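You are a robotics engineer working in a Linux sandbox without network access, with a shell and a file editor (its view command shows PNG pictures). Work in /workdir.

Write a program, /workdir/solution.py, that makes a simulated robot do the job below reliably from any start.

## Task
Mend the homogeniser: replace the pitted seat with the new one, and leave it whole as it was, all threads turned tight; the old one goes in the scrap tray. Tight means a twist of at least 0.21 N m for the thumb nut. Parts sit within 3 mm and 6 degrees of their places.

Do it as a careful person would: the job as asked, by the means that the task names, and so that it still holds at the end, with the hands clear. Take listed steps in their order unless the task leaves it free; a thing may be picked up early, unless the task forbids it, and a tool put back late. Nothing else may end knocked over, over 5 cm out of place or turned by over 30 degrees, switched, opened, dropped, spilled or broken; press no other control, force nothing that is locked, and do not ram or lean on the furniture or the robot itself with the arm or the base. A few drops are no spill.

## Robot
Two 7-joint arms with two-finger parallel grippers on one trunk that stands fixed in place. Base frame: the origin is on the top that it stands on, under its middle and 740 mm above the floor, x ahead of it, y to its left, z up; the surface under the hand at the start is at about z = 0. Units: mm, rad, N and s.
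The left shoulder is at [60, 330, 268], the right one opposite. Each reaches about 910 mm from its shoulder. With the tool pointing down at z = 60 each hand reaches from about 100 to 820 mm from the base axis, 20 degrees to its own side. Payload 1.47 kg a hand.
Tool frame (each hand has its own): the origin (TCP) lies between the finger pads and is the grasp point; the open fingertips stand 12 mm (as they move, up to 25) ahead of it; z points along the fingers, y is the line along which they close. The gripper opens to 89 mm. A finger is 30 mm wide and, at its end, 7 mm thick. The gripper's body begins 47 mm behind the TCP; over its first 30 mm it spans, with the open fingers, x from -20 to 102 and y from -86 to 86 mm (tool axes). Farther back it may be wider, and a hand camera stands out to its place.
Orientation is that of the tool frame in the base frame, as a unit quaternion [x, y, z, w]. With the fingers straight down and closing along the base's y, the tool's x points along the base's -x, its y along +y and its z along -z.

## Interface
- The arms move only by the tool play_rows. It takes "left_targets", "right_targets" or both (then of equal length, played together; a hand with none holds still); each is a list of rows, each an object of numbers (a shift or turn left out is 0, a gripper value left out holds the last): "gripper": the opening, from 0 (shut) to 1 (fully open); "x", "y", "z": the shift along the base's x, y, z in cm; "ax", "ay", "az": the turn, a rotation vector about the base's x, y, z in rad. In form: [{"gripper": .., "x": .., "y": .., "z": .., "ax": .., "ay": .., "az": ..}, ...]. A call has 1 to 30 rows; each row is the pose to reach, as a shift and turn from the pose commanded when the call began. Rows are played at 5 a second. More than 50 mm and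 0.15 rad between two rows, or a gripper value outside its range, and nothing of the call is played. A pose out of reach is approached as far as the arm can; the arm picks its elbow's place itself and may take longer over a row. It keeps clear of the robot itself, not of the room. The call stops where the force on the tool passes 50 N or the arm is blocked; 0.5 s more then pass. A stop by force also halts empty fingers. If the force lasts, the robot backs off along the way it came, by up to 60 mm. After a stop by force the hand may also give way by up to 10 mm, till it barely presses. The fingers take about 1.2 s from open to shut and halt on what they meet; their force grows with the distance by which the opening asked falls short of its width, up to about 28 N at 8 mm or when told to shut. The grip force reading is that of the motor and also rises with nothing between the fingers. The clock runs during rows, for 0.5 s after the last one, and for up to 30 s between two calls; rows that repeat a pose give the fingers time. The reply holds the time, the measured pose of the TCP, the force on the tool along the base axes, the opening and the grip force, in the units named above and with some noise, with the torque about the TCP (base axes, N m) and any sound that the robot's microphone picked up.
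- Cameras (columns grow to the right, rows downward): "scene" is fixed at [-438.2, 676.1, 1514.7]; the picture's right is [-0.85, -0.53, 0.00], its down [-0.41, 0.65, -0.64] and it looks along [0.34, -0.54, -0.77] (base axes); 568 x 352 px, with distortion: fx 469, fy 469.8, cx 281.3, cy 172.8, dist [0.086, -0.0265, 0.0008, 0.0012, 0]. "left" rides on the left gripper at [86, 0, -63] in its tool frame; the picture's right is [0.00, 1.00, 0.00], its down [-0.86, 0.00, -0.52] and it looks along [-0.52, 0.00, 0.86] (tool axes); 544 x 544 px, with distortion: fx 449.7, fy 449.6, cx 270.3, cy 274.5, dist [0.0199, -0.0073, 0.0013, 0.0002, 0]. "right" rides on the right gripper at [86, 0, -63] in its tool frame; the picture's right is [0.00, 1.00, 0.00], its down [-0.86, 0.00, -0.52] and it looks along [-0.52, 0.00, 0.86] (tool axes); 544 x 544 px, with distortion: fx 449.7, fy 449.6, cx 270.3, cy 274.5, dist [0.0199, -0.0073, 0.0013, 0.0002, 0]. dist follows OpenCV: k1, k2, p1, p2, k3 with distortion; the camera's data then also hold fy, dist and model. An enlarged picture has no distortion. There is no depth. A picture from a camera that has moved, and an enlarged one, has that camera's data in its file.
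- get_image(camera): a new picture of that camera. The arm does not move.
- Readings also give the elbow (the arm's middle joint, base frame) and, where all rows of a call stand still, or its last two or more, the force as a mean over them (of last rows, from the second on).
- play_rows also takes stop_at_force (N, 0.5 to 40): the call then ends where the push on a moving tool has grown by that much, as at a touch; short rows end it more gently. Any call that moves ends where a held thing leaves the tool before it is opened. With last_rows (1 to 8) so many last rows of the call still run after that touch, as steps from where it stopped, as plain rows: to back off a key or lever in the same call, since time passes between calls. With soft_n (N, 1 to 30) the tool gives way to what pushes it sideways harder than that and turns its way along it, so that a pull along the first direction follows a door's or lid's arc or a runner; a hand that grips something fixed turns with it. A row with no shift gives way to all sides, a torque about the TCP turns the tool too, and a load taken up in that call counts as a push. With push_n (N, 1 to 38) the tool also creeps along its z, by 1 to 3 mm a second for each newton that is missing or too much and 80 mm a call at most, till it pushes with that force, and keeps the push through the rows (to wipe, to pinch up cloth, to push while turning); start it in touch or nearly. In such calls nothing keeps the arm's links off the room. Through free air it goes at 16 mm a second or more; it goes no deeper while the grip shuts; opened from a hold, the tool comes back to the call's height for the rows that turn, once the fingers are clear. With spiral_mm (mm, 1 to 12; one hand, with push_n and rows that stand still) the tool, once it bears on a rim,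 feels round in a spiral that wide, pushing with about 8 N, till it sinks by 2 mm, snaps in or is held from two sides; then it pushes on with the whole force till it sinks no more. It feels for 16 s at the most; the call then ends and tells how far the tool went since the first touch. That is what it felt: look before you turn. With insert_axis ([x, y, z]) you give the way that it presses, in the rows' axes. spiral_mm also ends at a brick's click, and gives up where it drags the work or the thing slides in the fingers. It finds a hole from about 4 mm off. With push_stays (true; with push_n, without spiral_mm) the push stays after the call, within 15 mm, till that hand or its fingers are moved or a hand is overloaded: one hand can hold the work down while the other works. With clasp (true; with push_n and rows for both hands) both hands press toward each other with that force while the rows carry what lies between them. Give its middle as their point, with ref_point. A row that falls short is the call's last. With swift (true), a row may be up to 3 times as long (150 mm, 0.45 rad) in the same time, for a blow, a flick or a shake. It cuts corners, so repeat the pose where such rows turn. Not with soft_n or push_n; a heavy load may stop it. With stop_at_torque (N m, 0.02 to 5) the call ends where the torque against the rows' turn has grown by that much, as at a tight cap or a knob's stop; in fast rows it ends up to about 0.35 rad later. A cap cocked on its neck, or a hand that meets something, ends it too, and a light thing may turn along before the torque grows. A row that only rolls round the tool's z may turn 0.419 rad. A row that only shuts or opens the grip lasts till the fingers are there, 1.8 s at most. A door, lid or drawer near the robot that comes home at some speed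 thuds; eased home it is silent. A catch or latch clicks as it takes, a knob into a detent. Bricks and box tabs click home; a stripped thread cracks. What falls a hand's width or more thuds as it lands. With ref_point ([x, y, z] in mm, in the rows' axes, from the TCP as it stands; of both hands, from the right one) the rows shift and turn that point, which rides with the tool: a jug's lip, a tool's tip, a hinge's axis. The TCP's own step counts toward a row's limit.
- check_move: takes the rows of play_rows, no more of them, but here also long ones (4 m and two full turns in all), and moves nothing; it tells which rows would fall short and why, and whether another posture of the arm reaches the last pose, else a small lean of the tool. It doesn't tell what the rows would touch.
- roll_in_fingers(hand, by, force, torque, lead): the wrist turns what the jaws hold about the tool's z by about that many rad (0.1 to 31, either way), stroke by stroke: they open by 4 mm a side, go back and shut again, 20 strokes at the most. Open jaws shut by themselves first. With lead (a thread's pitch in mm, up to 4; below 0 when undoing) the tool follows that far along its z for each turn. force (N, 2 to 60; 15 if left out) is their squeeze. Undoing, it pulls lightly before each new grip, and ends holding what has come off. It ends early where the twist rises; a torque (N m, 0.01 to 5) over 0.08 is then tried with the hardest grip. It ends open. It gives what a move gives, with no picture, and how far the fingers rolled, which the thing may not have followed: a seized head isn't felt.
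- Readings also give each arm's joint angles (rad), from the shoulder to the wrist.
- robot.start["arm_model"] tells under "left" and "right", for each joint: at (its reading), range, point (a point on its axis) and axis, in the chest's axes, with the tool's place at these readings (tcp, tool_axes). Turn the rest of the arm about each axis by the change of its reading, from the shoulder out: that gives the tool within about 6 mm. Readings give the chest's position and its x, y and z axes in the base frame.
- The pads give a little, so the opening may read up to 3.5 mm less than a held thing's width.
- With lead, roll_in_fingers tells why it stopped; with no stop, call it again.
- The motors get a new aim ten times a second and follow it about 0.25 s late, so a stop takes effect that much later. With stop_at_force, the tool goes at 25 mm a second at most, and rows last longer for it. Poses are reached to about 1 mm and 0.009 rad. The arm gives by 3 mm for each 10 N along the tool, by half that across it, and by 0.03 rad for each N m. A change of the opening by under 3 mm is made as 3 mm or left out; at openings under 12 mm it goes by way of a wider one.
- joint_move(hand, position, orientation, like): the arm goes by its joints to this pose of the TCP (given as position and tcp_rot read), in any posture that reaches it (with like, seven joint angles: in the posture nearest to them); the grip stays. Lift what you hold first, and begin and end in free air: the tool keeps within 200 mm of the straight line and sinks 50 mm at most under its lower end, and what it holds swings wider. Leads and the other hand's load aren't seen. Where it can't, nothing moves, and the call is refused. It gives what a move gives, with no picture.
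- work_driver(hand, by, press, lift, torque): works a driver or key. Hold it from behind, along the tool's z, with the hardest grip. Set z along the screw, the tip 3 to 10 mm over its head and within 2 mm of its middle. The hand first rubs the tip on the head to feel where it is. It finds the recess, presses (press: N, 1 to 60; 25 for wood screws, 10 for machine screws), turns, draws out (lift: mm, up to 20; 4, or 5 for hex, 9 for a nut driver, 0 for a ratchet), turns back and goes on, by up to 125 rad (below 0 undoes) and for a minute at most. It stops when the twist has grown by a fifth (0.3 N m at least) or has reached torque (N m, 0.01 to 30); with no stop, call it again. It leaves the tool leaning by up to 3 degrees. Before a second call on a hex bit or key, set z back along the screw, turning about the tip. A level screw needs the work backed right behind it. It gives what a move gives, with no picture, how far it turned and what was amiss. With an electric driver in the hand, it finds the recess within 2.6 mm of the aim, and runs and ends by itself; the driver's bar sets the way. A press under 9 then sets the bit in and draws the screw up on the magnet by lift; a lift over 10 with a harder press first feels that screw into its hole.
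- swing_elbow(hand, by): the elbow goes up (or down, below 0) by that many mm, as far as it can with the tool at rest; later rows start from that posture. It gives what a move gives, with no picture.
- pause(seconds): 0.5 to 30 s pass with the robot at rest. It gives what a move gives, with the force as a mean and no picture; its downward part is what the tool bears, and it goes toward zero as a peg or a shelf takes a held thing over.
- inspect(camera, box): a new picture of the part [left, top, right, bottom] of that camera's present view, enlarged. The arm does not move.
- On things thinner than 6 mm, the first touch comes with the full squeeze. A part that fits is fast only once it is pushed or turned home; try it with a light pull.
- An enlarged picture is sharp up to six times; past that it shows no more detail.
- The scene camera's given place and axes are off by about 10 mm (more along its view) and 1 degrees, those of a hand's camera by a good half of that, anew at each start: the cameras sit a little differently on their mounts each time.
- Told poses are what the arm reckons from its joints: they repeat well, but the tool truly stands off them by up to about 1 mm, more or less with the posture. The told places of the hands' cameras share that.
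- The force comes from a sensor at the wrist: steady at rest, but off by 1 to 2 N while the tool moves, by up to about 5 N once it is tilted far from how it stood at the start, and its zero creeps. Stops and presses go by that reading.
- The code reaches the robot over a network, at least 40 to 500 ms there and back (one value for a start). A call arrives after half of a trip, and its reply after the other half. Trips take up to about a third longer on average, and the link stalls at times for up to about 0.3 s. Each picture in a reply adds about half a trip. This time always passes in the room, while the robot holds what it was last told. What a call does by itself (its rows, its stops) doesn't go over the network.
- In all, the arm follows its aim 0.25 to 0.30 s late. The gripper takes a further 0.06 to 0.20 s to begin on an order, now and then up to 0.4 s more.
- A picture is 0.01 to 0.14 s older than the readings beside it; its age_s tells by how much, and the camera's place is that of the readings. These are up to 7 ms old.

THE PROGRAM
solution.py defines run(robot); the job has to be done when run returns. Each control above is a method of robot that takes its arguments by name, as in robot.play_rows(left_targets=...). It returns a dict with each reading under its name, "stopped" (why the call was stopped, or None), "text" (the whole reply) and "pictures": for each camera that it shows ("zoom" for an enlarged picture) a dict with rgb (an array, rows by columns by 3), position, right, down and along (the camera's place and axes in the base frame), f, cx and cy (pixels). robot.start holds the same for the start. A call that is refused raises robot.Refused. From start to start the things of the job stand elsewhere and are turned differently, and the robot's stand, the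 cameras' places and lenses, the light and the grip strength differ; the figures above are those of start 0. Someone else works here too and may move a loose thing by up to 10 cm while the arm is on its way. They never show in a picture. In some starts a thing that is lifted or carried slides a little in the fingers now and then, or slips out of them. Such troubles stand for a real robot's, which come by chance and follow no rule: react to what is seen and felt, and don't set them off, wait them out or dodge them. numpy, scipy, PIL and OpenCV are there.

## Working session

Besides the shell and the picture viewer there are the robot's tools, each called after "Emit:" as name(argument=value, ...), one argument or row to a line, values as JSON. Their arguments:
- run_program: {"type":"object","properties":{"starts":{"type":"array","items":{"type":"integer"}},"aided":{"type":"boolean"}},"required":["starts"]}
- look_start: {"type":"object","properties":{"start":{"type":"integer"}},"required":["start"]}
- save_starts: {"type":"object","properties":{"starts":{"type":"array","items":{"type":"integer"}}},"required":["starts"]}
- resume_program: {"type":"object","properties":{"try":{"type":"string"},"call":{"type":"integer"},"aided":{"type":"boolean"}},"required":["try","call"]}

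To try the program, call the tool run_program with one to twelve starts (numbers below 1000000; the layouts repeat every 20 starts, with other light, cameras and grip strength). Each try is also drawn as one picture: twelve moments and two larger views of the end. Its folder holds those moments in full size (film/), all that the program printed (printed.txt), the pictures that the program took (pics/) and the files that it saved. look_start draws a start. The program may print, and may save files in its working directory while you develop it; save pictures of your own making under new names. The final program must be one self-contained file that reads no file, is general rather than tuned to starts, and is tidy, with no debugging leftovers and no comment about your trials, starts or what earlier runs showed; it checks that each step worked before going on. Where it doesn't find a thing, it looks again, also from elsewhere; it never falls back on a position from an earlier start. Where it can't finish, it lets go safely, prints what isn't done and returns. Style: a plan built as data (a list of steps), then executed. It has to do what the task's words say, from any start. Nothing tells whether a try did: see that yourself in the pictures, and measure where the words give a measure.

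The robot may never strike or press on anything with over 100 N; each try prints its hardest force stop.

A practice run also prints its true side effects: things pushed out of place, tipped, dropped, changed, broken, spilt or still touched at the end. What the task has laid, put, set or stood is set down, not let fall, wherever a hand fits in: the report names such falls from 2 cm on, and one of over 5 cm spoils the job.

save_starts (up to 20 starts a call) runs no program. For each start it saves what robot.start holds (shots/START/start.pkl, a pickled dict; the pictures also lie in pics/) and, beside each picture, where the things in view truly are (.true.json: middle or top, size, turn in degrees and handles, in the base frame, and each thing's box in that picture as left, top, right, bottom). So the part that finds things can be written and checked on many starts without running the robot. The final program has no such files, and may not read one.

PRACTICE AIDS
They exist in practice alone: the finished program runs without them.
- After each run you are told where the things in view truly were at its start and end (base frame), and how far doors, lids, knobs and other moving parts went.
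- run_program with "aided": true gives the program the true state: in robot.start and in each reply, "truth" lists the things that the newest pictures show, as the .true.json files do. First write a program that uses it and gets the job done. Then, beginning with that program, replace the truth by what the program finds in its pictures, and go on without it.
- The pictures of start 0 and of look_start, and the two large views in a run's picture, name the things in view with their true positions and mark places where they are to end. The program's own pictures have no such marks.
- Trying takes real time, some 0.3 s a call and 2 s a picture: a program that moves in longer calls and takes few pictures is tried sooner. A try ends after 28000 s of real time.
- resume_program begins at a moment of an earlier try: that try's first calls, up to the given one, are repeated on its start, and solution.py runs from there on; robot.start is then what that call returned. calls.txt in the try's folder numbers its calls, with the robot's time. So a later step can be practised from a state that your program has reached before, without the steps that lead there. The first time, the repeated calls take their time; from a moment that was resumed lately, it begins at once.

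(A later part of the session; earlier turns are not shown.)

```bash
cd /workdir && cut -c1-230 runs/011_start16/log.txt | sed 's/  */ /g' | awk '/stroke|grip r/{c++; if (c>6 && c<78) next} {print}' | sed -n '1,200p' | grep -v "^[0-9.]* grip" | cut -c1-200
```

```text
spots [array([200., 30., 0.]), array([ 300., -300., 0.]), array([300., 20., 0.]), array([ 290., -400., 0.])]
 settle [-0.31 -0.22 0.1 ] [ 0.04 -0.47 -0.11]
 settle [0.39 0.28 0.1 ] [ 0.06 0.34 -0. ]
36.3 move r p=[214.5, -176.0, 132.4] e=[161. -0.32 0.17] F=[-0.3, 0.2, 0.3] T=[-0.03, -0.04, 0.03] gap=44.1 gf=0.1 
40.0 stroke r p=[214.4, -176.1, 132.8] e=[-26.71 -0.09 0.14] F=[-3.3, -1.7, 0.7] T=[0.03, -0.02, -0.02] gap=27.5 gf=28.0 
44.0 stroke r p=[215.0, -175.8, 133.5] e=[161.11 -0.09 0.13] F=[-0.5, 0.2, 0.1] T=[-0.03, -0.09, 0.0] gap=39.7 gf=0.1 
47.7 stroke r p=[214.5, -176.1, 133.7] e=[-26.71 -0.09 0.14] F=[-1.0, -0.6, 0.9] T=[-0.01, -0.04, 0.0] gap=28.7 gf=28.1 
138.8 lift r p=[214.9, -176.1, 180.0] e=[81.24 0.06 -0.25] F=[-0.4, -0.6, 0.1] T=[0.09, -0.05, -0.02] gap=29.3 gf=27.5 
 thumb nut [254.0, -106.0, 114.0] -119.0 0 [106.0, 123.0] [30.0, 30.0, 17.0]
 thumb nut [215.0, -176.0, 163.0] -110.0 0 [154.0, 171.0] [30.0, 30.0, 17.0]
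150.0 move r p=[199.9, 30.1, 26.3] e=[-118.66 0.1 0.06] F=[-0.3, 0.0, 0.7] T=[0.03, -0.05, 0.01] gap=29.3 gf=28.5 stopped in row 10 (right hand): the force on the tool change 
 settle [-0.19 0.32 -0.1 ] [ 0.21 -0.15 0.24]
 settle [ 0.31 -0.08 -0.2 ] [ 0.09 -0.13 0.24]
161.9 move r p=[253.1, -106.5, 132.9] e=[161.11 0.09 -0.13] F=[-0.7, 0.0, 0.4] T=[0.0, -0.1, 0.0] gap=44.1 gf=0.2 
227.5 stroke r p=[253.6, -105.8, 138.1] e=[160.66 -0.09 0.13] F=[-0.4, -0.4, 0.6] T=[0.07, -0.05, -0.01] gap=39.7 gf=0.0 
231.0 stroke r p=[254.2, -106.8, 138.6] e=[-26.96 -0.2 0.16] F=[1.2, -2.8, 1.0] T=[-0.04, -0.2, -0.04] gap=29.9 gf=28.2 
234.3 stroke r p=[253.6, -106.3, 138.7] e=[160.77 -0.21 0.15] F=[-0.7, 0.4, 0.2] T=[-0.07, -0.08, 0.0] gap=39.7 gf=0.0 
258.4 roll_in_fingers r p=[254.5, -106.5, 146.0] e=[71.04 -0.19 -0.13] F=[-0.3, -0.2, 0.3] T=[0.05, -0.04, -0.01] gap=29.6 gf=27.6 it has come off its thread and is still held ['fingers rolled: -7.854
260.4 lift r p=[253.4, -105.8, 180.3] e=[71.04 -0.19 -0.13] F=[-0.6, -0.3, 0.0] T=[0.05, -0.09, 0.0] gap=29.6 gf=28.1 
 thumb nut [253.0, -106.0, 162.0] -119.0 0 [154.0, 171.0] [30.0, 30.0, 17.0]
 thumb nut [200.0, 31.0, 9.0] 50.0 0 [0.0, 17.0] [30.0, 30.0, 17.0]
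270.8 move r p=[299.8, -300.2, 27.1] e=[-118.66 -0.02 0.26] F=[-0.8, 0.2, 0.8] T=[-0.02, -0.13, 0.0] gap=29.3 gf=28.1 stopped in row 9 (right hand): the force on the tool changed 
279.6 move r p=[233.8, -141.5, 117.8] e=[-119.23 0.06 -0.1 ] F=[-0.5, 0.2, 0.4] T=[-0.01, -0.08, 0.01] gap=44.1 gf=0.1 
284.3 move r p=[234.3, -140.5, 165.1] e=[-119.33 0.06 -0.1 ] F=[-0.6, -0.1, -2.3] T=[0.01, -0.09, 0.0] gap=26.1 gf=28.1 
290.3 move r p=[299.5, 20.4, 25.2] e=[-119.17 0.06 -0.1 ] F=[-0.3, 0.2, -1.9] T=[-0.03, -0.03, -0.01] gap=26.1 gf=28.1 stopped in row 7 (right hand): the force on the tool changed 
300.9 move r p=[234.4, -141.6, 79.7] e=[-119.33 -0.04 -0.16] F=[-0.6, 0.0, 0.1] T=[0.02, -0.07, -0.01] gap=54.8 gf=0.0 
302.9 move r p=[234.5, -141.3, 66.1] e=[-119.33 -0.04 -0.16] F=[-0.4, 0.1, 0.2] T=[-0.01, -0.05, -0.02] gap=54.8 gf=0.0 
310.1 move r p=[234.7, -141.5, 174.8] e=[-119.17 -0.04 -0.16] F=[0.0, 0.1, -2.0] T=[-0.01, 0.0, 0.0] gap=38.0 gf=28.2 
 valve guide [234.0, -141.0, 153.0] -119.0 0 [139.0, 167.0] [106.0, 38.0, 28.0]
 valve plunger [235.0, -141.0, 182.0] -119.0 0 [147.0, 217.0] [26.0, 26.0, 70.0]
 valve spring [235.0, -141.0, 187.0] -119.0 0 [175.0, 199.0] [21.0, 21.0, 24.0]
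317.7 move r p=[290.5, -400.0, 36.2] e=[-119.17 -0.04 -0.16] F=[-0.6, -0.2, -1.6] T=[0.03, -0.08, 0.0] gap=38.0 gf=27.4 stopped in row 14 (right hand): the force on the tool change 
 valve guide [291.0, -400.0, 14.0] -119.0 0 [0.0, 28.0] [106.0, 38.0, 28.0]
 valve plunger [290.0, -400.0, 43.0] -118.0 0 [8.0, 78.0] [26.0, 26.0, 70.0]
 valve spring [290.0, -399.0, 48.0] -124.0 0 [36.0, 60.0] [21.0, 21.0, 24.0]
328.9 move r p=[233.7, -141.8, 79.7] e=[-118.92 -0.1 -0.06] F=[-0.4, 0.1, 0.2] T=[-0.02, -0.05, -0.01] gap=39.7 gf=0.1 
331.9 move r p=[234.2, -141.5, 56.0] e=[-118.92 -0.16 0.04] F=[-0.5, -0.2, 0.5] T=[0.04, -0.06, -0.01] gap=39.7 gf=0.0 
337.0 move r p=[234.4, -141.3, 69.7] e=[-118.92 -0.16 0.04] F=[-0.6, 0.1, -0.2] T=[-0.01, -0.08, -0.01] gap=24.1 gf=28.2 
346.0 move r p=[390.6, -604.3, 36.6] e=[-179.89 0.11 0.11] F=[-0.6, -0.1, 0.6] T=[-0.01, -0.09, 0.0] gap=24.1 gf=27.9 stopped in row 9 (right hand): the force on the tool changed 
 pitted seat [391.0, -604.0, 13.0] 180.0 0 [4.0, 22.0] [24.0, 24.0, 18.0]
359.3 move l p=[343.2, 162.8, 35.5] e=[60.93 0.2 0.12] F=[0.3, -0.5, -0.5] T=[0.09, 0.02, 0.0] gap=44.4 gf=0.0 
370.4 move l p=[233.7, -141.3, 79.7] e=[60.93 0.04 0.16] F=[-0.1, -0.5, -0.9] T=[0.09, -0.04, 0.01] gap=23.5 gf=27.9 
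 align new seat [1. 0. 0.] -89.0 0
 align new seat [-1. 0. 0.] -89.0 0
 aligned [-1. 0. 57.]
378.5 move l p=[234.4, -141.6, 55.8] e=[60.93 0.04 0.16] F=[0.9, -0.2, 0.3] T=[0.03, -0.06, 0.01] gap=23.5 gf=27.9 stopped in row 26 (left hand): the force on the tool changed 
379.6 pause l p=[234.3, -141.6, 55.8] e=[60.93 0. 0. ] F=[2.5, -0.5, -0.4] T=[0.03, -0.13, 0.01] gap=23.5 gf=28.3 
 new seat [234.0, -141.0, 33.0] -88.0 0 [24.0, 42.0] [24.0, 24.0, 18.0]
 new seat [234.0, -141.0, 33.0] -88.0 0 [24.0, 42.0] [24.0, 24.0, 18.0]
 homogeniser block [234.0, -141.0, 61.0] -119.0 0 [0.0, 121.0] [170.0, 120.0, 121.0]
398.6 move r p=[291.2, -399.5, 36.1] e=[-118.98 -0.21 0.14] F=[-0.7, 0.1, 0.2] T=[-0.02, -0.09, 0.0] gap=54.8 gf=0.0 
 align valve guide [1. 1. 0.] -119.0 0
 align valve guide [ 0. -1. 0.] -119.0 0
 aligned [ 1. -1. 143.]
 valve guide [235.0, -142.0, 143.0] -119.0 0 [129.0, 157.0] [106.0, 38.0, 28.0]
 valve plunger [235.0, -142.0, 172.0] -118.0 0 [137.0, 207.0] [26.0, 26.0, 70.0]
 homogeniser block [234.0, -141.0, 61.0] -119.0 0 [0.0, 121.0] [170.0, 120.0, 121.0]
411.8 move r p=[235.3, -141.4, 139.1] e=[-118.92 -0.02 0.26] F=[-0.7, -0.2, -1.8] T=[0.03, -0.1, 0.0] gap=38.0 gf=28.3 
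413.1 move r p=[235.6, -140.8, 135.9] e=[-118.92 0.14 0.22] F=[-0.7, -0.1, -1.9] T=[0.05, -0.05, 0.01] gap=38.0 gf=28.2 stopped in row 3 (right hand): the force on the tool changed 
414.2 move r p=[235.7, -140.6, 135.8] e=[-118.92 -0.02 0.26] F=[-0.8, -0.1, -1.6] T=[0.01, -0.07, 0.01] gap=38.0 gf=28.4 stopped in row 3 (right hand): the force on the tool changed 
 valve guide [234.0, -142.0, 44.0] -119.0 0 [30.0, 58.0] [106.0, 38.0, 28.0]
 valve plunger [234.0, -142.0, 77.0] -119.0 0 [42.0, 112.0] [26.0, 26.0, 70.0]
 valve spring [234.0, -143.0, 82.0] -151.0 0 [70.0, 94.0] [21.0, 21.0, 24.0]
 homogeniser block [234.0, -141.0, 61.0] -119.0 0 [0.0, 121.0] [170.0, 120.0, 121.0]
425.2 move r p=[298.9, 21.0, 25.4] e=[-118.92 0.02 -0.26] F=[-0.4, -0.1, 0.4] T=[0.01, -0.05, -0.01] gap=48.7 gf=0.1 
 align yoke [1. 0. 0.] -119.0 0
 align yoke [-1. 0. 0.] -119.0 0
 aligned [ 0. -1. 132.]
439.1 move r p=[234.1, -141.9, 119.7] e=[-118.92 0.02 -0.26] F=[-0.8, -0.4, -2.0] T=[0.05, -0.11, 0.0] gap=26.1 gf=27.5 stopped in row 25 (right hand): the force on the tool change 
 yoke [234.0, -141.0, 100.0] -119.0 0 [94.0, 106.0] [106.0, 26.0, 12.0]
 valve plunger [234.0, -142.0, 77.0] -119.0 0 [42.0, 112.0] [26.0, 26.0, 70.0]
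 valve spring [234.0, -143.0, 82.0] -151.0 0 [70.0, 94.0] [21.0, 21.0, 24.0]
 homogeniser block [234.0, -141.0, 61.0] -119.0 0 [0.0, 121.0] [170.0, 120.0, 121.0]
450.2 move r p=[199.6, 30.0, 26.3] e=[-118.92 -0.04 -0.16] F=[-0.8, 0.0, 0.4] T=[0.0, -0.12, 0.0] gap=44.7 gf=0.1 
 align thumb nut [0.61 0.02 0. ] 130.0 0
 align thumb nut [-0.39 0.02 0. ] 130.0 0
 aligned [ 0.39 0.98 136. ]
461.8 move r p=[215.2, -176.8, 146.7] e=[-39.01 0.18 0.18] F=[-0.7, -0.4, 0.5] T=[0.04, -0.12, -0.01] gap=29.3 gf=27.7 stopped in row 10 (right hand): the force on the tool change 
 thumb nut [300.0, -299.0, 9.0] 51.0 0 [0.0, 17.0] [30.0, 30.0, 17.0]
 thumb nut [214.0, -175.0, 129.0] 130.0 1 [120.0, 137.0] [30.0, 30.0, 17.0]
464.2 stroke r p=[214.1, -176.1, 145.8] e=[149.4 0.06 0.22] F=[-0.3, -0.3, 0.4] T=[0.06, -0.03, -0.01] gap=29.3 gf=27.7 
467.7 stroke r p=[214.6, -176.7, 145.7] e=[-38.64 0.29 0.14] F=[-0.9, 0.2, 0.1] T=[-0.01, -0.11, -0.01] gap=40.0 gf=0.1 
 thumb nut [300.0, -299.0, 9.0] 51.0 0 [0.0, 17.0] [30.0, 30.0, 17.0]
 thumb nut [215.0, -176.0, 122.0] -45.0 0 [113.0, 130.0] [30.0, 30.0, 17.0]
471.8 stroke r p=[214.4, -176.2, 145.5] e=[149.04 0.14 0.08] F=[-0.9, 0.2, 0.0] T=[0.0, -0.1, 0.0] gap=29.6 gf=28.3 
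475.3 stroke r p=[214.9, -176.2, 145.2] e=[-38.64 0.29 0.14] F=[-0.3, -0.2, 0.1] T=[0.03, -0.02, 0.0] gap=39.7 gf=0.0 
 thumb nut [300.0, -299.0, 9.0] 51.0 0 [0.0, 17.0] [30.0, 30.0, 17.0]
 thumb nut [215.0, -176.0, 121.0] 143.0 0 [113.0, 130.0] [30.0, 30.0, 17.0]
479.2 stroke r p=[214.8, -176.4, 144.4] e=[149.04 0.14 0.08] F=[-0.8, -0.1, 0.1] T=[-0.01, -0.09, 0.02] gap=29.9 gf=28.5 
482.9 stroke r p=[215.0, -176.5, 144.7] e=[-38.79 0.04 0.11] F=[-0.4, -0.4, 0.1] T=[0.05, -0.05, 0.0] gap=40.0 gf=0.2 
 thumb nut [300.0, -299.0, 9.0] 51.0 0 [0.0, 17.0] [30.0, 30.0, 17.0]
 thumb nut [215.0, -176.0, 121.0] -29.0 0 [112.0, 129.0] [30.0, 30.0, 17.0]
486.7 stroke r p=[214.5, -175.9, 144.3] e=[149.15 0.2 0.3 ] F=[-0.5, -1.0, 0.3] T=[0.05, -0.13, 0.03] gap=29.6 gf=27.7 
490.3 stroke r p=[214.3, -176.7, 143.6] e=[-38.9 0.29 0.14] F=[-0.6, -0.1, 0.4] T=[0.02, -0.07, 0.0] gap=40.3 gf=0.1 
494.0 stroke r p=[214.6, -176.2, 143.8] e=[149.04 0.14 0.08] F=[-0.6, -0.4, 0.5] T=[0.05, -0.03, 0.01] gap=28.1 gf=28.4 
497.5 stroke r p=[214.5, -176.6, 142.9] e=[-38.79 -0.11 0.04] F=[-0.6, -0.5, 0.5] T=[0.08, -0.07, -0.01] gap=40.0 gf=0.2 
 thumb nut [300.0, -299.0, 9.0] 51.0 0 [0.0, 17.0] [30.0, 30.0, 17.0]
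 thumb nut [215.0, -176.0, 119.0] -10.0 0 [111.0, 128.0] [30.0, 30.0, 17.0]
501.4 stroke r p=[214.5, -176.3, 142.6] e=[148.79 -0.05 0.25] F=[-1.4, 0.3, 0.8] T=[0.0, -0.06, -0.02] gap=28.7 gf=27.4 
504.9 stroke r p=[214.3, -176.7, 142.7] e=[-39.01 0.43 -0.15] F=[-0.4, 0.0, 0.7] T=[0.01, -0.05, -0.02] gap=39.7 gf=0.1 
508.6 stroke r p=[214.7, -176.6, 142.4] e=[149.15 -0.11 0.03] F=[-1.1, -0.5, 0.2] T=[0.03, -0.09, -0.01] gap=29.6 gf=27.7 
512.3 stroke r p=[214.8, -176.9, 141.9] e=[-38.68 0.33 0.25] F=[-0.3, -0.4, 0.2] T=[0.05, -0.04, -0.01] gap=39.7 gf=0.0 
516.5 stroke r p=[214.7, -176.3, 141.2] e=[149.04 0.2 0.3 ] F=[-0.9, 0.0, 0.3] T=[0.04, -0.09, 0.0] gap=29.9 gf=28.0 
519.9 stroke r p=[214.5, -176.8, 141.2] e=[-38.64 0.44 0.21] F=[-0.7, -0.5, 0.4] T=[0.08, -0.09, -0.01] gap=40.0 gf=0.2 
523.6 stroke r p=[214.9, -176.4, 140.9] e=[149.15 0.2 0.3 ] F=[-0.8, -0.1, 0.5] T=[0.02, -0.08, 0.0] gap=29.6 gf=28.1 
527.1 stroke r p=[214.9, -176.6, 140.7] e=[-39.01 0.29 0.14] F=[-0.5, -0.3, 0.9] T=[0.04, -0.06, -0.01] gap=39.7 gf=0.1 
 thumb nut [300.0, -299.0, 9.0] 51.0 0 [0.0, 17.0] [30.0, 30.0, 17.0]
 thumb nut [215.0, -176.0, 117.0] 22.0 0 [109.0, 126.0] [30.0, 30.0, 17.0]
531.2 stroke r p=[214.5, -176.2, 140.3] e=[149.04 -0.03 -0.11] F=[-0.2, 0.4, 0.6] T=[0.07, 0.07, -0.03] gap=28.1 gf=27.7 
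534.7 stroke r p=[214.5, -176.4, 140.1] e=[-38.54 0.18 0.18] F=[-0.5, -0.1, 0.5] T=[0.02, -0.06, -0.01] gap=40.0 gf=0.0 
538.4 stroke r p=[214.9, -176.3, 139.8] e=[148.79 0.03 0.11] F=[-0.7, -1.0, 0.9] T=[0.02, -0.2, 0.01] gap=28.7 gf=27.9 
542.3 stroke r p=[214.7, -176.3, 139.9] e=[-38.9 0.29 0.14] F=[-0.8, -0.5, 0.6] T=[0.07, -0.12, 0.0] gap=39.7 gf=0.1 
545.8 stroke r p=[214.7, -176.2, 139.3] e=[149.15 -0.08 0.14] F=[-0.9, -0.9, 1.0] T=[0.13, -0.2, 0.03] gap=29.6 gf=27.9 
549.1 stroke r p=[214.8, -177.0, 139.3] e=[-38.79 0.4 0.1 ] F=[-0.7, -0.5, 0.6] T=[0.09, -0.09, -0.01] gap=39.7 gf=0.0 
552.6 stroke r p=[214.6, -176.5, 138.9] e=[148.9 -0.08 0.14] F=[-0.8, 0.4, 0.9] T=[-0.03, -0.14, 0.01] gap=29.9 gf=27.8 
555.9 stroke r p=[214.5, -176.5, 138.7] e=[-38.9 0.29 0.14] F=[-0.7, 0.2, 0.7] T=[-0.05, -0.1, -0.01] gap=40.0 gf=0.0 
 thumb nut [300.0, -299.0, 9.0] 51.0 0 [0.0, 17.0] [30.0, 30.0, 17.0]
 thumb nut [215.0, -176.0, 115.0] 59.0 0 [106.0, 123.0] [30.0, 30.0, 17.0]
559.6 stroke r p=[214.7, -176.3, 138.2] e=[149.15 0. 0. ] F=[-0.2, -1.5, 0.7] T=[0.15, -0.16, 0.01] gap=29.6 gf=27.7 
562.9 stroke r p=[214.6, -176.9, 137.6] e=[-39.01 0.33 0.25] F=[-0.5, -0.2, 0.8] T=[0.04, -0.05, -0.01] gap=39.7 gf=0.2 
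566.4 stroke r p=[215.0, -176.6, 137.1] e=[149.15 0.11 -0.03] F=[-0.5, -0.1, 0.6] T=[-0.03, -0.11, 0.02] gap=27.5 gf=27.9 
569.7 stroke r p=[214.3, -176.4, 137.0] e=[-38.9 0.08 0.22] F=[-0.5, -0.2, 0.8] T=[0.03, -0.06, 0.0] gap=40.0 gf=0.0 
573.5 stroke r p=[214.8, -176.4, 136.5] e=[148.79 -0.08 0.14] F=[-0.3, 0.2, 0.3] T=[-0.02, 0.04, 0.0] gap=28.7 gf=28.3 
577.0 stroke r p=[214.9, -176.5, 136.6] e=[-38.9 0.37 0.36] F=[-0.6, -0.1, 0.5] T=[0.02, -0.08, -0.01] gap=40.0 gf=0.1 
 thumb nut [300.0, -299.0, 9.0] 51.0 0 [0.0, 17.0] [30.0, 30.0, 17.0]
 thumb nut [215.0, -176.0, 113.0] -92.0 0 [104.0, 121.0] [30.0, 30.0, 17.0]
579.3 stroke r p=[214.8, -176.6, 136.8] e=[-40.6 -0.18 0.19] F=[-0.6, -0.2, 0.5] T=[0.0, -0.06, 0.02] gap=29.6 gf=27.4 
580.1 stroke r p=[214.7, -176.6, 136.8] e=[-42.45 -0.17 0.19] F=[-0.8, 0.1, 0.3] T=[0.04, -0.06, 0.03] gap=29.6 gf=27.7 
581.0 stroke r p=[214.7, -176.6, 136.8] e=[-44.05 -0.17 0.19] F=[-0.9, -0.3, 0.6] T=[0.07, -0.07, 0.03] gap=29.6 gf=27.6 
581.8 stroke r p=[214.7, -176.6, 136.8] e=[-45.9 -0.17 0.19] F=[-0.5, 0.0, 0.7] T=[0.01, -0.08, 0.02] gap=29.6 gf=27.7 
582.7 stroke r p=[214.7, -176.6, 136.8] e=[-47.39 -0.16 0.2 ] F=[-0.8, 0.0, -0.1] T=[-0.03, -0.17, 0.03] gap=29.6 gf=27.8 
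583.5 stroke r p=[214.8, -176.6, 136.7] e=[-49.44 -0.1 0.05] F=[-2.1, -0.6, 0.8] T=[0.17, -0.16, 0.0] gap=29.6 gf=27.7 
 thumb nut [300.0, -299.0, 9.0] 51.0 0 [0.0, 17.0] [30.0, 30.0, 17.0]
 thumb nut [215.0, -176.0, 113.0] -102.0 0 [104.0, 121.0] [30.0, 30.0, 17.0]
 homogeniser block [234.0, -141.0, 61.0] -119.0 0 [0.0, 121.0] [170.0, 120.0, 121.0]
594.6 move r p=[299.5, -299.0, 27.7] e=[-118.82 0.22 -0.14] F=[-0.8, 0.1, 0.2] T=[-0.02, -0.12, 0.0] gap=44.7 gf=0.1 
 align thumb nut [-0.61 -0.02 0. ] 130.0 0
 align thumb nut [ 0.39 -1.02 0. ] 130.0 0
 aligned [ -0.39 -0.98 134. ]
607.2 move r p=[253.4, -106.3, 141.4] e=[-39.15 0.22 0.29] F=[-0.5, 0.1, 1.0] T=[0.06, -0.14, -0.01] gap=29.3 gf=27.7 stopped in row 15 (right hand): the force on the tool change 
 thumb nut [254.0, -106.0, 122.0] 130.0 0 [113.0, 130.0] [30.0, 30.0, 17.0]
 thumb nut [215.0, -176.0, 113.0] -102.0 0 [104.0, 121.0] [30.0, 30.0, 17.0]
674.4 roll_in_fingers r p=[254.2, -106.4, 137.3] e=[21.43 -0.27 0.18] F=[-0.4, -0.3, 0.3] T=[0.05, -0.06, -0.01] gap=44.1 gf=0.1 ['fingers rolled: 20.944', 'strokes: 7']

 thumb nut [254.0, -106.0, 118.0] 9.0 0 [109.0, 126.0] [30.0, 30.0, 17.0]
 thumb nut [215.0, -176.0, 113.0] -102.0 0 [104.0, 121.0] [30.0, 30.0, 17.0]
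702.5 roll_in_fingers r p=[253.7, -106.6, 136.8] e=[77.82 -0.27 -0.22] F=[-0.2, -0.2, 0.5] T=[0.03, -0.01, -0.01] gap=44.1 gf=0.1 the twist at the wrist rose to the torque asked for ['fingers rolled: 
```

View /workdir/runs/011_start2/film.png

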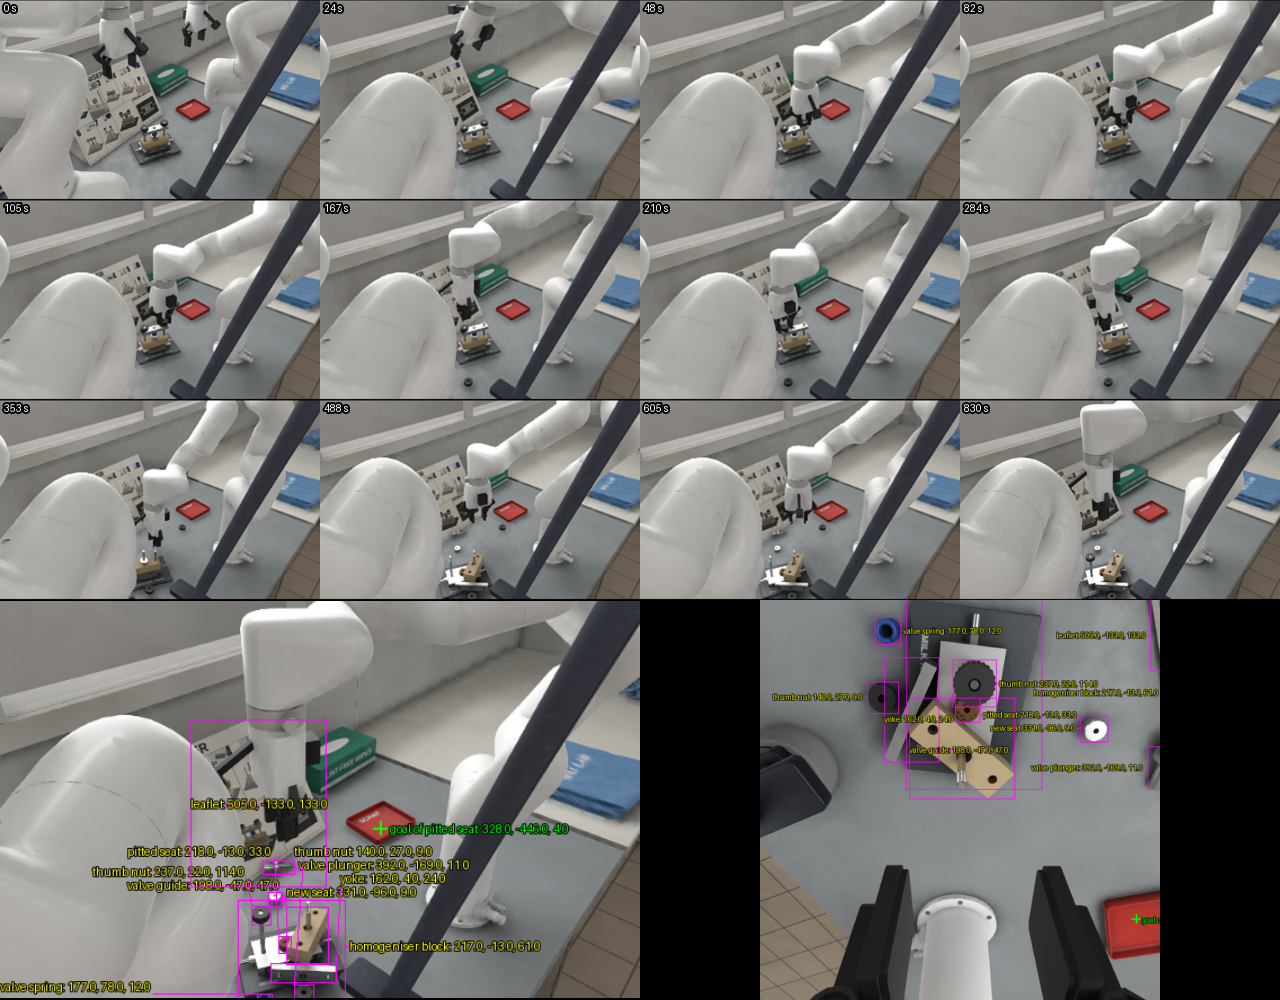

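```bash
cd /workdir && for s in 2 1 6 16; do echo "== $s"; grep -n "roll_in\|lift\|passed\|blocked\|left the\|heard" runs/011_start$s/log.txt | sed 's/  */ /g; s/e=\[[^]]*\]//; s/T=\[[^]]*\]//' | cut -c1-260; done; sed 's/  */ /g' runs/011_start2/log.txt | grep -v " grip " | sed -n '4,26p' | cut -c1-150
```

```text
== 2
45:149.7 roll_in_fingers r p=[272.4, -186.9, 145.8]  F=[0.0, 0.1, -0.3]  gap=29.6 gf=27.4 it has come off its thread and is still held ['fingers rolled: -10.821', 'strokes: 4']
46:151.7 lift r p=[271.8, -186.2, 180.1]  F=[0.0, 0.2, -0.3]  gap=29.6 gf=27.7 
94:284.2 roll_in_fingers r p=[305.3, -113.3, 146.0]  F=[0.2, 0.3, 0.1]  gap=29.2 gf=27.8 it has come off its thread and is still held ['fingers rolled: -10.821', 'strokes: 4']
95:286.2 lift r p=[305.9, -113.9, 180.3]  F=[0.2, 0.5, 0.2]  gap=29.2 gf=27.7 
108:332.7 move r p=[289.2, -150.5, 110.8]  F=[0.4, 0.5, 0.3]  gap=20.3 gf=8.0 stopped in row 10 (right hand): the held thing left the tool 
127:396.0 go l p=[246.3, -60.8, 82.7]  F=[0.0, 0.6, 0.0]  gap=23.8 gf=28.0 stopped in row 4 (left hand): the force on the tool passed i ['stops so far: 1, the hardest at 50 N']
267:692.9 roll_in_fingers r p=[236.7, 20.8, 146.3]  F=[0.2, 0.5, 0.1]  gap=44.1 gf=0.1 ['stops so far: 1, the hardest at 50 N', 'fingers rolled: 20.595', 'strokes: 7']
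271:757.3 roll_in_fingers r p=[237.4, 21.4, 142.1]  F=[0.4, 0.6, 0.2]  gap=42.1 gf=0.1 ['stops so far: 1, the hardest at 50 N', 'fingers rolled: 15.708', 'strokes: 6']
275:827.1 roll_in_fingers r p=[237.0, 20.9, 139.0]  F=[0.5, 0.6, 0.4]  gap=42.5 gf=0.0 the twist at the wrist rose to the torque asked for ['stops so far: 1, the hardest at 50 N', 'fingers rolled: 12.601', 'strokes: 7']
== 1
45:149.9 roll_in_fingers r p=[308.9, -153.6, 146.1]  F=[-0.3, -0.1, -0.3]  gap=29.3 gf=28.3 it has come off its thread and is still held ['fingers rolled: -9.948', 'strokes: 4']
46:152.0 lift r p=[309.0, -153.8, 179.7]  F=[-0.5, -0.1, -0.2]  gap=29.3 gf=27.6 
94:285.5 roll_in_fingers r p=[287.4, -76.9, 145.8]  F=[-0.7, 0.0, -0.5]  gap=29.3 gf=27.6 it has come off its thread and is still held ['fingers rolled: -10.123', 'strokes: 4']
95:287.6 lift r p=[286.5, -76.5, 179.8]  F=[-0.6, -0.1, -0.7]  gap=29.3 gf=28.0 
113:361.2 grip r p=[189.9, -489.2, 36.1]  F=[-0.6, 0.5, -0.1]  gap=54.7 gf=0.1 stopped in row 1 (right hand): the force on the tool passed ['stops so far: 1, the hardest at 50 N']
267:751.9 roll_in_fingers r p=[287.1, -76.5, 138.3]  F=[-0.8, 0.5, -0.5]  gap=44.4 gf=0.1 the twist at the wrist rose to the torque asked for ['stops so far: 1, the hardest at 50 N', 'fingers rolled: 16.057', 'strokes: 7']
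== 6
45:144.8 roll_in_fingers r p=[222.7, -160.9, 145.8]  F=[0.0, 0.1, -0.2]  gap=29.2 gf=27.2 it has come off its thread and is still held ['fingers rolled: -10.647', 'strokes: 4']
46:146.8 lift r p=[222.1, -161.3, 179.9]  F=[0.0, 0.1, 0.0]  gap=29.2 gf=27.9 
94:275.0 roll_in_fingers r p=[224.0, -80.7, 147.0]  F=[-0.1, 0.0, -0.3]  gap=29.2 gf=28.0 it has come off its thread and is still held ['fingers rolled: -10.647', 'strokes: 4']
95:276.9 lift r p=[223.6, -81.3, 179.9]  F=[-0.2, 0.2, -0.3]  gap=29.2 gf=27.8 
267:708.7 roll_in_fingers r p=[223.8, -81.1, 135.5]  F=[-0.2, 0.1, 0.2]  gap=42.8 gf=0.0 ['fingers rolled: 21.118', 'strokes: 7']
271:744.9 roll_in_fingers r p=[223.8, -80.9, 134.9]  F=[-0.5, 0.1, 0.4]  gap=41.6 gf=0.2 the twist at the wrist rose to the torque asked for ['fingers rolled: 3.368', 'strokes: 4']
== 16
45:136.6 roll_in_fingers r p=[214.8, -176.2, 144.6]  F=[-0.6, -0.3, 0.0]  gap=29.3 gf=27.8 it has come off its thread and is still held ['fingers rolled: -8.029', 'strokes: 3']
46:138.8 lift r p=[214.9, -176.1, 180.0]  F=[-0.4, -0.6, 0.1]  gap=29.3 gf=27.5 
94:258.4 roll_in_fingers r p=[254.5, -106.5, 146.0]  F=[-0.3, -0.2, 0.3]  gap=29.6 gf=27.6 it has come off its thread and is still held ['fingers rolled: -7.854', 'strokes: 3']
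95:260.4 lift r p=[253.4, -105.8, 180.3]  F=[-0.6, -0.3, 0.0]  gap=29.6 gf=28.1 
267:674.4 roll_in_fingers r p=[254.2, -106.4, 137.3]  F=[-0.4, -0.3, 0.3]  gap=44.1 gf=0.1 ['fingers rolled: 20.944', 'strokes: 7']
271:702.5 roll_in_fingers r p=[253.7, -106.6, 136.8]  F=[-0.2, -0.2, 0.5]  gap=44.1 gf=0.1 the twist at the wrist rose to the torque asked for ['fingers rolled: 2.583', 'strokes: 3']
36.6 move r p=[271.8, -186.2, 132.6] e=[164.94 0.17 0.44] F=[-0.1, 0.1, -0.1] T=[-0.02, -0.01, 0.0] gap=44.9 gf=0.1 
40.3 stroke r p=[270.8, -186.5, 132.9] e=[-23.07 0.25 0.07] F=[-6.1, 0.3, 2.0] T=[-0.15, 0.11, -0.04] gap=27.7 gf=27.9 
44.2 stroke r p=[272.7, -186.0, 133.9] e=[164.71 0.06 0.45] F=[0.1, 0.0, -0.2] T=[0.0, 0.01, 0.0] gap=39.8 gf=0.1 
47.9 stroke r p=[270.9, -186.6, 134.2] e=[-23.18 0.34 -0.07] F=[-4.9, 1.5, 2.7] T=[-0.15, 0.21, -0.04] gap=28.9 gf=27.7 
51.7 stroke r p=[272.1, -186.2, 134.1] e=[164.49 0.05 0.34] F=[0.3, 0.1, -0.4] T=[-0.03, 0.05, 0.0] gap=39.8 gf=0.0 
55.4 stroke r p=[271.4, -186.5, 134.4] e=[-23.32 0.2 -0.16] F=[-3.6, -3.1, 1.9] T=[0.0, -0.01, -0.04] gap=29.6 gf=28.4 
59.3 stroke r p=[272.3, -186.2, 134.3] e=[164.6 0.16 0.33] F=[0.1, 0.1, 0.0] T=[-0.01, 0.01, 0.0] gap=40.6 gf=0.0 
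62.8 stroke r p=[271.1, -186.4, 134.9] e=[-23.07 0.2 -0.16] F=[-5.8, 1.0, 2.1] T=[0.0, 0.02, -0.04] gap=30.0 gf=28.0 
66.7 stroke r p=[272.6, -186.6, 135.4] e=[164.6 0.17 0.44] F=[0.1, 0.2, -0.1] T=[-0.03, 0.02, -0.01] gap=39.8 gf=0.1 
70.3 stroke r p=[271.5, -186.8, 136.2] e=[-23.54 0.11 -0.02] F=[-2.3, -2.5, 1.3] T=[-0.06, 0.0, -0.02] gap=29.6 gf=27.8 
74.2 stroke r p=[271.9, -185.8, 135.6] e=[164.71 0.29 0.42] F=[0.2, 0.1, 0.0] T=[-0.02, 0.03, 0.0] gap=40.6 gf=0.1 
77.9 stroke r p=[271.4, -186.5, 136.1] e=[-23.07 0.2 -0.16] F=[-2.9, -1.5, 1.9] T=[-0.04, 0.02, -0.03] gap=28.5 gf=28.3 
81.6 stroke r p=[272.2, -185.7, 136.6] e=[164.49 0.16 0.33] F=[0.0, 0.2, -0.2] T=[-0.02, 0.01, 0.0] gap=40.6 gf=0.1 
85.3 stroke r p=[271.1, -186.4, 137.3] e=[-23.07 0.22 -0.05] F=[-5.8, 0.9, 2.8] T=[-0.09, 0.15, -0.02] gap=28.1 gf=28.0 
89.1 stroke r p=[272.1, -186.2, 137.3] e=[164.49 0.08 0.57] F=[0.0, 0.0, -0.3] T=[0.01, 0.01, 0.0] gap=40.2 gf=0.1 
92.9 stroke r p=[271.2, -186.5, 138.1] e=[-23.18 0.11 -0.02] F=[-3.0, -1.8, 1.7] T=[0.04, 0.01, -0.02] gap=29.2 gf=28.0 
96.2 stroke r p=[272.0, -186.3, 137.4] e=[164.6 0.17 0.44] F=[0.1, 0.2, -0.1] T=[-0.03, 0.03, 0.0] gap=40.2 gf=0.1 
99.9 stroke r p=[271.1, -186.5, 137.9] e=[-22.84 0.11 -0.02] F=[-2.8, -2.6, 1.9] T=[0.02, 0.01, -0.02] gap=29.6 gf=27.9 
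103.8 stroke r p=[272.2, -186.2, 138.6] e=[164.49 0.08 0.57] F=[0.4, 0.0, 0.0] T=[0.0, 0.06, 0.01] gap=39.8 gf=0.1 
107.4 stroke r p=[271.4, -186.7, 139.2] e=[-22.96 0.22 -0.05] F=[-3.2, -2.7, 2.6] T=[0.05, 0.06, -0.03] gap=30.0 gf=28.0 
111.3 stroke r p=[272.2, -186.2, 138.3] e=[164.49 0.16 0.33] F=[0.2, 0.1, 0.0] T=[-0.02, 0.04, 0.0] gap=39.8 gf=0.1 
149.7 roll_in_fingers r p=[272.4, -186.9, 145.8] e=[65.25 -0.19 -0.12] F=[0.0, 0.1, -0.3] T=[-0.01, 0.01, 0.0] gap=29.6 gf=27.4 it has come off its th
151.7 lift r p=[271.8, -186.2, 180.1] e=[65.25 -0.35 -0.09] F=[0.0, 0.2, -0.3] T=[-0.02, 0.01, 0.0] gap=29.6 gf=27.7 
```

```bash
cd /workdir && for s in 1 6 ; do echo "== $s"; sed 's/  */ /g' runs/011_start$s/log.txt | grep -v " grip " | tail -42 | grep -v "gap=39\|gap=40\|, 9.0\]" | cut -c1-220; done; tail -4 runs/011_start16/log.txt; tail -12 runs/011_start16/calls.txt | cut -c1-400
```

```text
== 1
 thumb nut [309.0, -153.0, 116.0] -115.0 0 [108.0, 125.0] [30.0, 30.0, 17.0]
605.8 stroke r p=[309.0, -153.5, 135.1] e=[-165.86 -0.34 -0.04] F=[-3.8, -2.0, 1.9] T=[-0.02, -0.12, 0.02] gap=28.8 gf=28.2 ['stops so far: 1, the hardest at 50 N']
613.1 stroke r p=[308.9, -153.5, 134.3] e=[-165.86 -0.03 0.23] F=[-1.6, -3.2, 1.1] T=[0.06, -0.15, -0.04] gap=27.6 gf=28.3 ['stops so far: 1, the hardest at 50 N']
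620.7 stroke r p=[308.9, -153.5, 133.9] e=[-166.1 -0.21 -0.14] F=[-3.4, -1.8, 1.3] T=[0.0, -0.13, 0.01] gap=28.8 gf=28.2 ['stops so far: 1, the hardest at 50 N']
628.4 stroke r p=[308.9, -153.4, 133.0] e=[-165.75 -0.13 0.1 ] F=[-1.3, 0.1, 0.1] T=[-0.03, -0.13, 0.02] gap=29.5 gf=28.5 ['stops so far: 1, the hardest at 50 N']
 thumb nut [309.0, -153.0, 114.0] -83.0 0 [106.0, 123.0] [30.0, 30.0, 17.0]
636.0 stroke r p=[308.8, -153.5, 132.6] e=[-165.86 -0.24 0.09] F=[-3.4, -2.0, 1.4] T=[0.02, -0.15, 0.02] gap=30.0 gf=27.8 ['stops so far: 1, the hardest at 50 N']
643.6 stroke r p=[308.6, -153.6, 131.7] e=[-165.86 -0.36 0.07] F=[-3.2, -1.5, 1.4] T=[0.0, 0.03, 0.01] gap=29.5 gf=28.3 ['stops so far: 1, the hardest at 50 N']
651.1 stroke r p=[308.9, -153.5, 131.3] e=[-165.86 -0.33 -0.16] F=[-3.3, -1.6, 1.4] T=[0.04, -0.13, -0.01] gap=28.4 gf=28.0 ['stops so far: 1, the hardest at 50 N']
 thumb nut [309.0, -153.0, 112.0] 121.0 0 [104.0, 121.0] [30.0, 30.0, 17.0]
657.0 stroke r p=[309.4, -153.5, 130.9] e=[4.59 0.22 0.24] F=[-2.7, 0.3, 1.4] T=[0.1, -0.16, -0.01] gap=28.0 gf=28.0 ['stops so far: 1, the hardest at 50 N']
657.9 stroke r p=[309.3, -153.5, 130.8] e=[2.64 0.11 0.12] F=[0.5, 1.8, -0.8] T=[-0.42, -0.17, 0.02] gap=28.0 gf=27.9 ['stops so far: 1, the hardest at 50 N']
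658.8 stroke r p=[309.4, -153.4, 130.8] e=[ 0.8 0.12 -0.11] F=[-1.8, -1.6, 0.5] T=[0.35, -0.06, -0.03] gap=28.0 gf=27.7 ['stops so far: 1, the hardest at 50 N']
659.8 stroke r p=[309.3, -153.5, 130.7] e=[-0.57 0.12 0.11] F=[1.0, 4.0, -0.6] T=[-0.38, -0.14, 0.03] gap=28.0 gf=28.1 ['stops so far: 1, the hardest at 50 N']
660.7 stroke r p=[309.3, -153.5, 130.7] e=[-2.52 0.11 -0. ] F=[1.7, 0.6, -0.4] T=[-0.17, -0.05, -0.03] gap=28.0 gf=27.8 ['stops so far: 1, the hardest at 50 N']
661.7 stroke r p=[309.3, -153.5, 130.7] e=[-4.13 0. 0.11] F=[1.5, -0.7, -0.5] T=[-0.09, -0.01, -0.03] gap=28.0 gf=27.3 ['stops so far: 1, the hardest at 50 N']
 thumb nut [309.0, -153.0, 112.0] 110.0 0 [104.0, 121.0] [30.0, 30.0, 17.0]
 homogeniser block [298.0, -115.0, 61.0] -74.0 0 [0.0, 121.0] [170.0, 120.0, 121.0]
673.5 move r p=[268.9, 61.1, 28.2] e=[-73.9 0.02 -0.16] F=[-0.9, 0.1, -0.7] T=[-0.02, -0.14, -0.01] gap=44.8 gf=0.2 ['stops so far: 1, the hardest at 50 N']
 align thumb nut [-0.03 -0.55 0. ] -5.0 0
 align thumb nut [-0.03 -0.55 0. ] -5.0 0
 aligned [ 0.03 -0.45 135. ]
686.9 move r p=[286.6, -76.7, 141.7] e=[ 6.07 -0.11 -0.12] F=[-1.2, 2.4, -1.0] T=[-0.01, -0.05, 0.0] gap=29.5 gf=27.6 stopped in row 14 (right hand): the force on the tool change ['stops so far: 1, the hardest at 50 N']
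 thumb nut [287.0, -77.0, 122.0] -4.0 0 [113.0, 130.0] [30.0, 30.0, 17.0]
 thumb nut [309.0, -153.0, 112.0] 110.0 0 [104.0, 121.0] [30.0, 30.0, 17.0]
751.9 roll_in_fingers r p=[287.1, -76.5, 138.3] e=[155.04 0.1 0.45] F=[-0.8, 0.5, -0.5] T=[-0.08, -0.13, 0.0] gap=44.4 gf=0.1 the twist at the wrist rose to the torque asked for ['stops so far: 1, the hardest at 50 N', '

 thumb nut [287.0, -77.0, 119.0] 101.0 0 [110.0, 127.0] [30.0, 30.0, 17.0]
 thumb nut [309.0, -153.0, 112.0] 122.0 0 [104.0, 121.0] [30.0, 30.0, 17.0]
 thumb nut [287.0, -77.0, 119.0] 101.0 0 [110.0, 127.0] [30.0, 30.0, 17.0]
 thumb nut [309.0, -153.0, 112.0] 122.0 0 [104.0, 121.0] [30.0, 30.0, 17.0]
 homogeniser block [298.0, -115.0, 61.0] -74.0 0 [0.0, 121.0] [170.0, 120.0, 121.0]
== 6
580.1 stroke r p=[222.4, -161.3, 140.1] e=[177.37 -0.35 -0.34] F=[-2.4, -3.4, 2.2] T=[0.2, 0.02, 0.01] gap=30.0 gf=28.3 
587.2 stroke r p=[222.1, -161.2, 139.4] e=[177.48 -0.24 -0.34] F=[-1.8, -3.2, 1.7] T=[0.04, 0.07, 0.0] gap=29.6 gf=27.8 
 thumb nut [222.0, -161.0, 115.0] -87.0 0 [106.0, 123.0] [30.0, 30.0, 17.0]
594.1 stroke r p=[223.7, -161.3, 139.0] e=[176.91 -0.23 -0.11] F=[2.8, -4.8, 0.4] T=[-0.02, -0.09, 0.03] gap=28.0 gf=27.7 
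601.3 stroke r p=[222.9, -161.0, 138.0] e=[177.25 -0.12 -0.23] F=[0.3, -6.8, 2.1] T=[0.12, -0.06, 0.03] gap=28.0 gf=27.5 
608.8 stroke r p=[222.3, -161.1, 137.9] e=[177.37 -0.24 -0.45] F=[-1.9, -3.1, 1.7] T=[0.02, -0.01, 0.02] gap=29.2 gf=28.3 
 thumb nut [222.0, -161.0, 113.0] 119.0 0 [104.0, 121.0] [30.0, 30.0, 17.0]
614.9 stroke r p=[222.9, -161.1, 137.8] e=[-12.4 0.06 -0.47] F=[-2.1, -3.5, 2.0] T=[0.06, -0.1, 0.0] gap=29.6 gf=28.1 
615.7 stroke r p=[223.0, -161.1, 137.8] e=[-14.14 0.16 -0.6 ] F=[-2.8, -4.1, 1.6] T=[0.21, -0.1, -0.02] gap=29.6 gf=27.5 
616.4 stroke r p=[222.9, -161.1, 137.7] e=[-15.98 0.05 -0.47] F=[-2.9, -4.3, 2.0] T=[0.08, 0.02, -0.04] gap=29.6 gf=28.2 
617.2 stroke r p=[222.9, -161.1, 137.7] e=[-17.72 0.02 -0.58] F=[-2.0, -4.3, 1.1] T=[0.02, 0.02, -0.03] gap=29.6 gf=27.9 
618.0 stroke r p=[222.9, -161.1, 137.7] e=[-19.23 0.02 -0.58] F=[-2.4, -4.7, 1.4] T=[0.07, -0.01, -0.04] gap=29.6 gf=27.6 
618.8 stroke r p=[222.9, -161.1, 137.7] e=[-20.87 0.01 -0.58] F=[-3.5, -4.9, 1.7] T=[0.16, -0.06, -0.02] gap=29.6 gf=27.8 
 thumb nut [222.0, -161.0, 113.0] 109.0 0 [104.0, 121.0] [30.0, 30.0, 17.0]
 homogeniser block [223.0, -121.0, 61.0] -91.0 0 [0.0, 121.0] [170.0, 120.0, 121.0]
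629.8 move r p=[269.9, -287.8, 27.5] e=[-91.46 0. 0.16] F=[-0.2, -0.1, 0.3] T=[0.03, -0.04, 0.0] gap=44.8 gf=0.1 
 align thumb nut [-1.3 -1.01 0. ] -30.0 0
 align thumb nut [-0.3 -0.01 0. ] -30.0 0
 aligned [ 0.3 0.01 135. ]
641.8 move r p=[222.7, -80.9, 140.6] e=[-11.48 0.01 0.11] F=[0.6, 1.5, 0.8] T=[0.0, -0.04, -0.01] gap=28.4 gf=27.8 stopped in row 15 (right hand): the force on the tool change 
 thumb nut [224.0, -81.0, 122.0] -30.0 0 [113.0, 130.0] [30.0, 30.0, 17.0]
 thumb nut [222.0, -161.0, 113.0] 109.0 0 [104.0, 121.0] [30.0, 30.0, 17.0]
708.7 roll_in_fingers r p=[223.8, -81.1, 135.5] e=[38.03 0.4 -0.47] F=[-0.2, 0.1, 0.2] T=[0.0, -0.04, -0.01] gap=42.8 gf=0.0 ['fingers rolled: 21.118', 'strokes: 7']

 thumb nut [224.0, -81.0, 118.0] -162.0 0 [109.0, 126.0] [30.0, 30.0, 17.0]
 thumb nut [222.0, -161.0, 113.0] 109.0 0 [104.0, 121.0] [30.0, 30.0, 17.0]
744.9 roll_in_fingers r p=[223.8, -80.9, 134.9] e=[-163.68 -0.13 0.91] F=[-0.5, 0.1, 0.4] T=[0.0, -0.07, -0.01] gap=41.6 gf=0.2 the twist at the wrist rose to the torque asked for ['fingers rolled: 3.368', 'strokes: 4']

 thumb nut [224.0, -81.0, 117.0] -45.0 0 [108.0, 125.0] [30.0, 30.0, 17.0]
 thumb nut [222.0, -161.0, 113.0] 109.0 0 [104.0, 121.0] [30.0, 30.0, 17.0]
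 thumb nut [224.0, -81.0, 117.0] -45.0 0 [108.0, 125.0] [30.0, 30.0, 17.0]
 thumb nut [222.0, -161.0, 113.0] 109.0 0 [104.0, 121.0] [30.0, 30.0, 17.0]
 homogeniser block [223.0, -121.0, 61.0] -91.0 0 [0.0, 121.0] [170.0, 120.0, 121.0]
    thumb nut [215.0, -176.0, 113.0] -101.0 0 [104.0, 122.0] [30.0, 30.0, 17.0]
    thumb nut [254.0, -106.0, 117.0] -170.0 0 [109.0, 126.0] [30.0, 30.0, 17.0]
    thumb nut [215.0, -176.0, 113.0] -101.0 0 [104.0, 122.0] [30.0, 30.0, 17.0]
    homogeniser block [234.0, -141.0, 61.0] -119.0 0 [0.0, 121.0] [170.0, 120.0, 121.0]
360 603.5 s play_rows
361 603.6 s get_image
362 607.2 s play_rows
363 607.5 s get_image
364 674.4 s roll_in_fingers
365 674.5 s get_image
366 702.5 s roll_in_fingers
367 702.6 s get_image
368 703.7 s play_rows
369 704.0 s get_image
370 706.9 s play_rows
371 709.7 s play_rows
```

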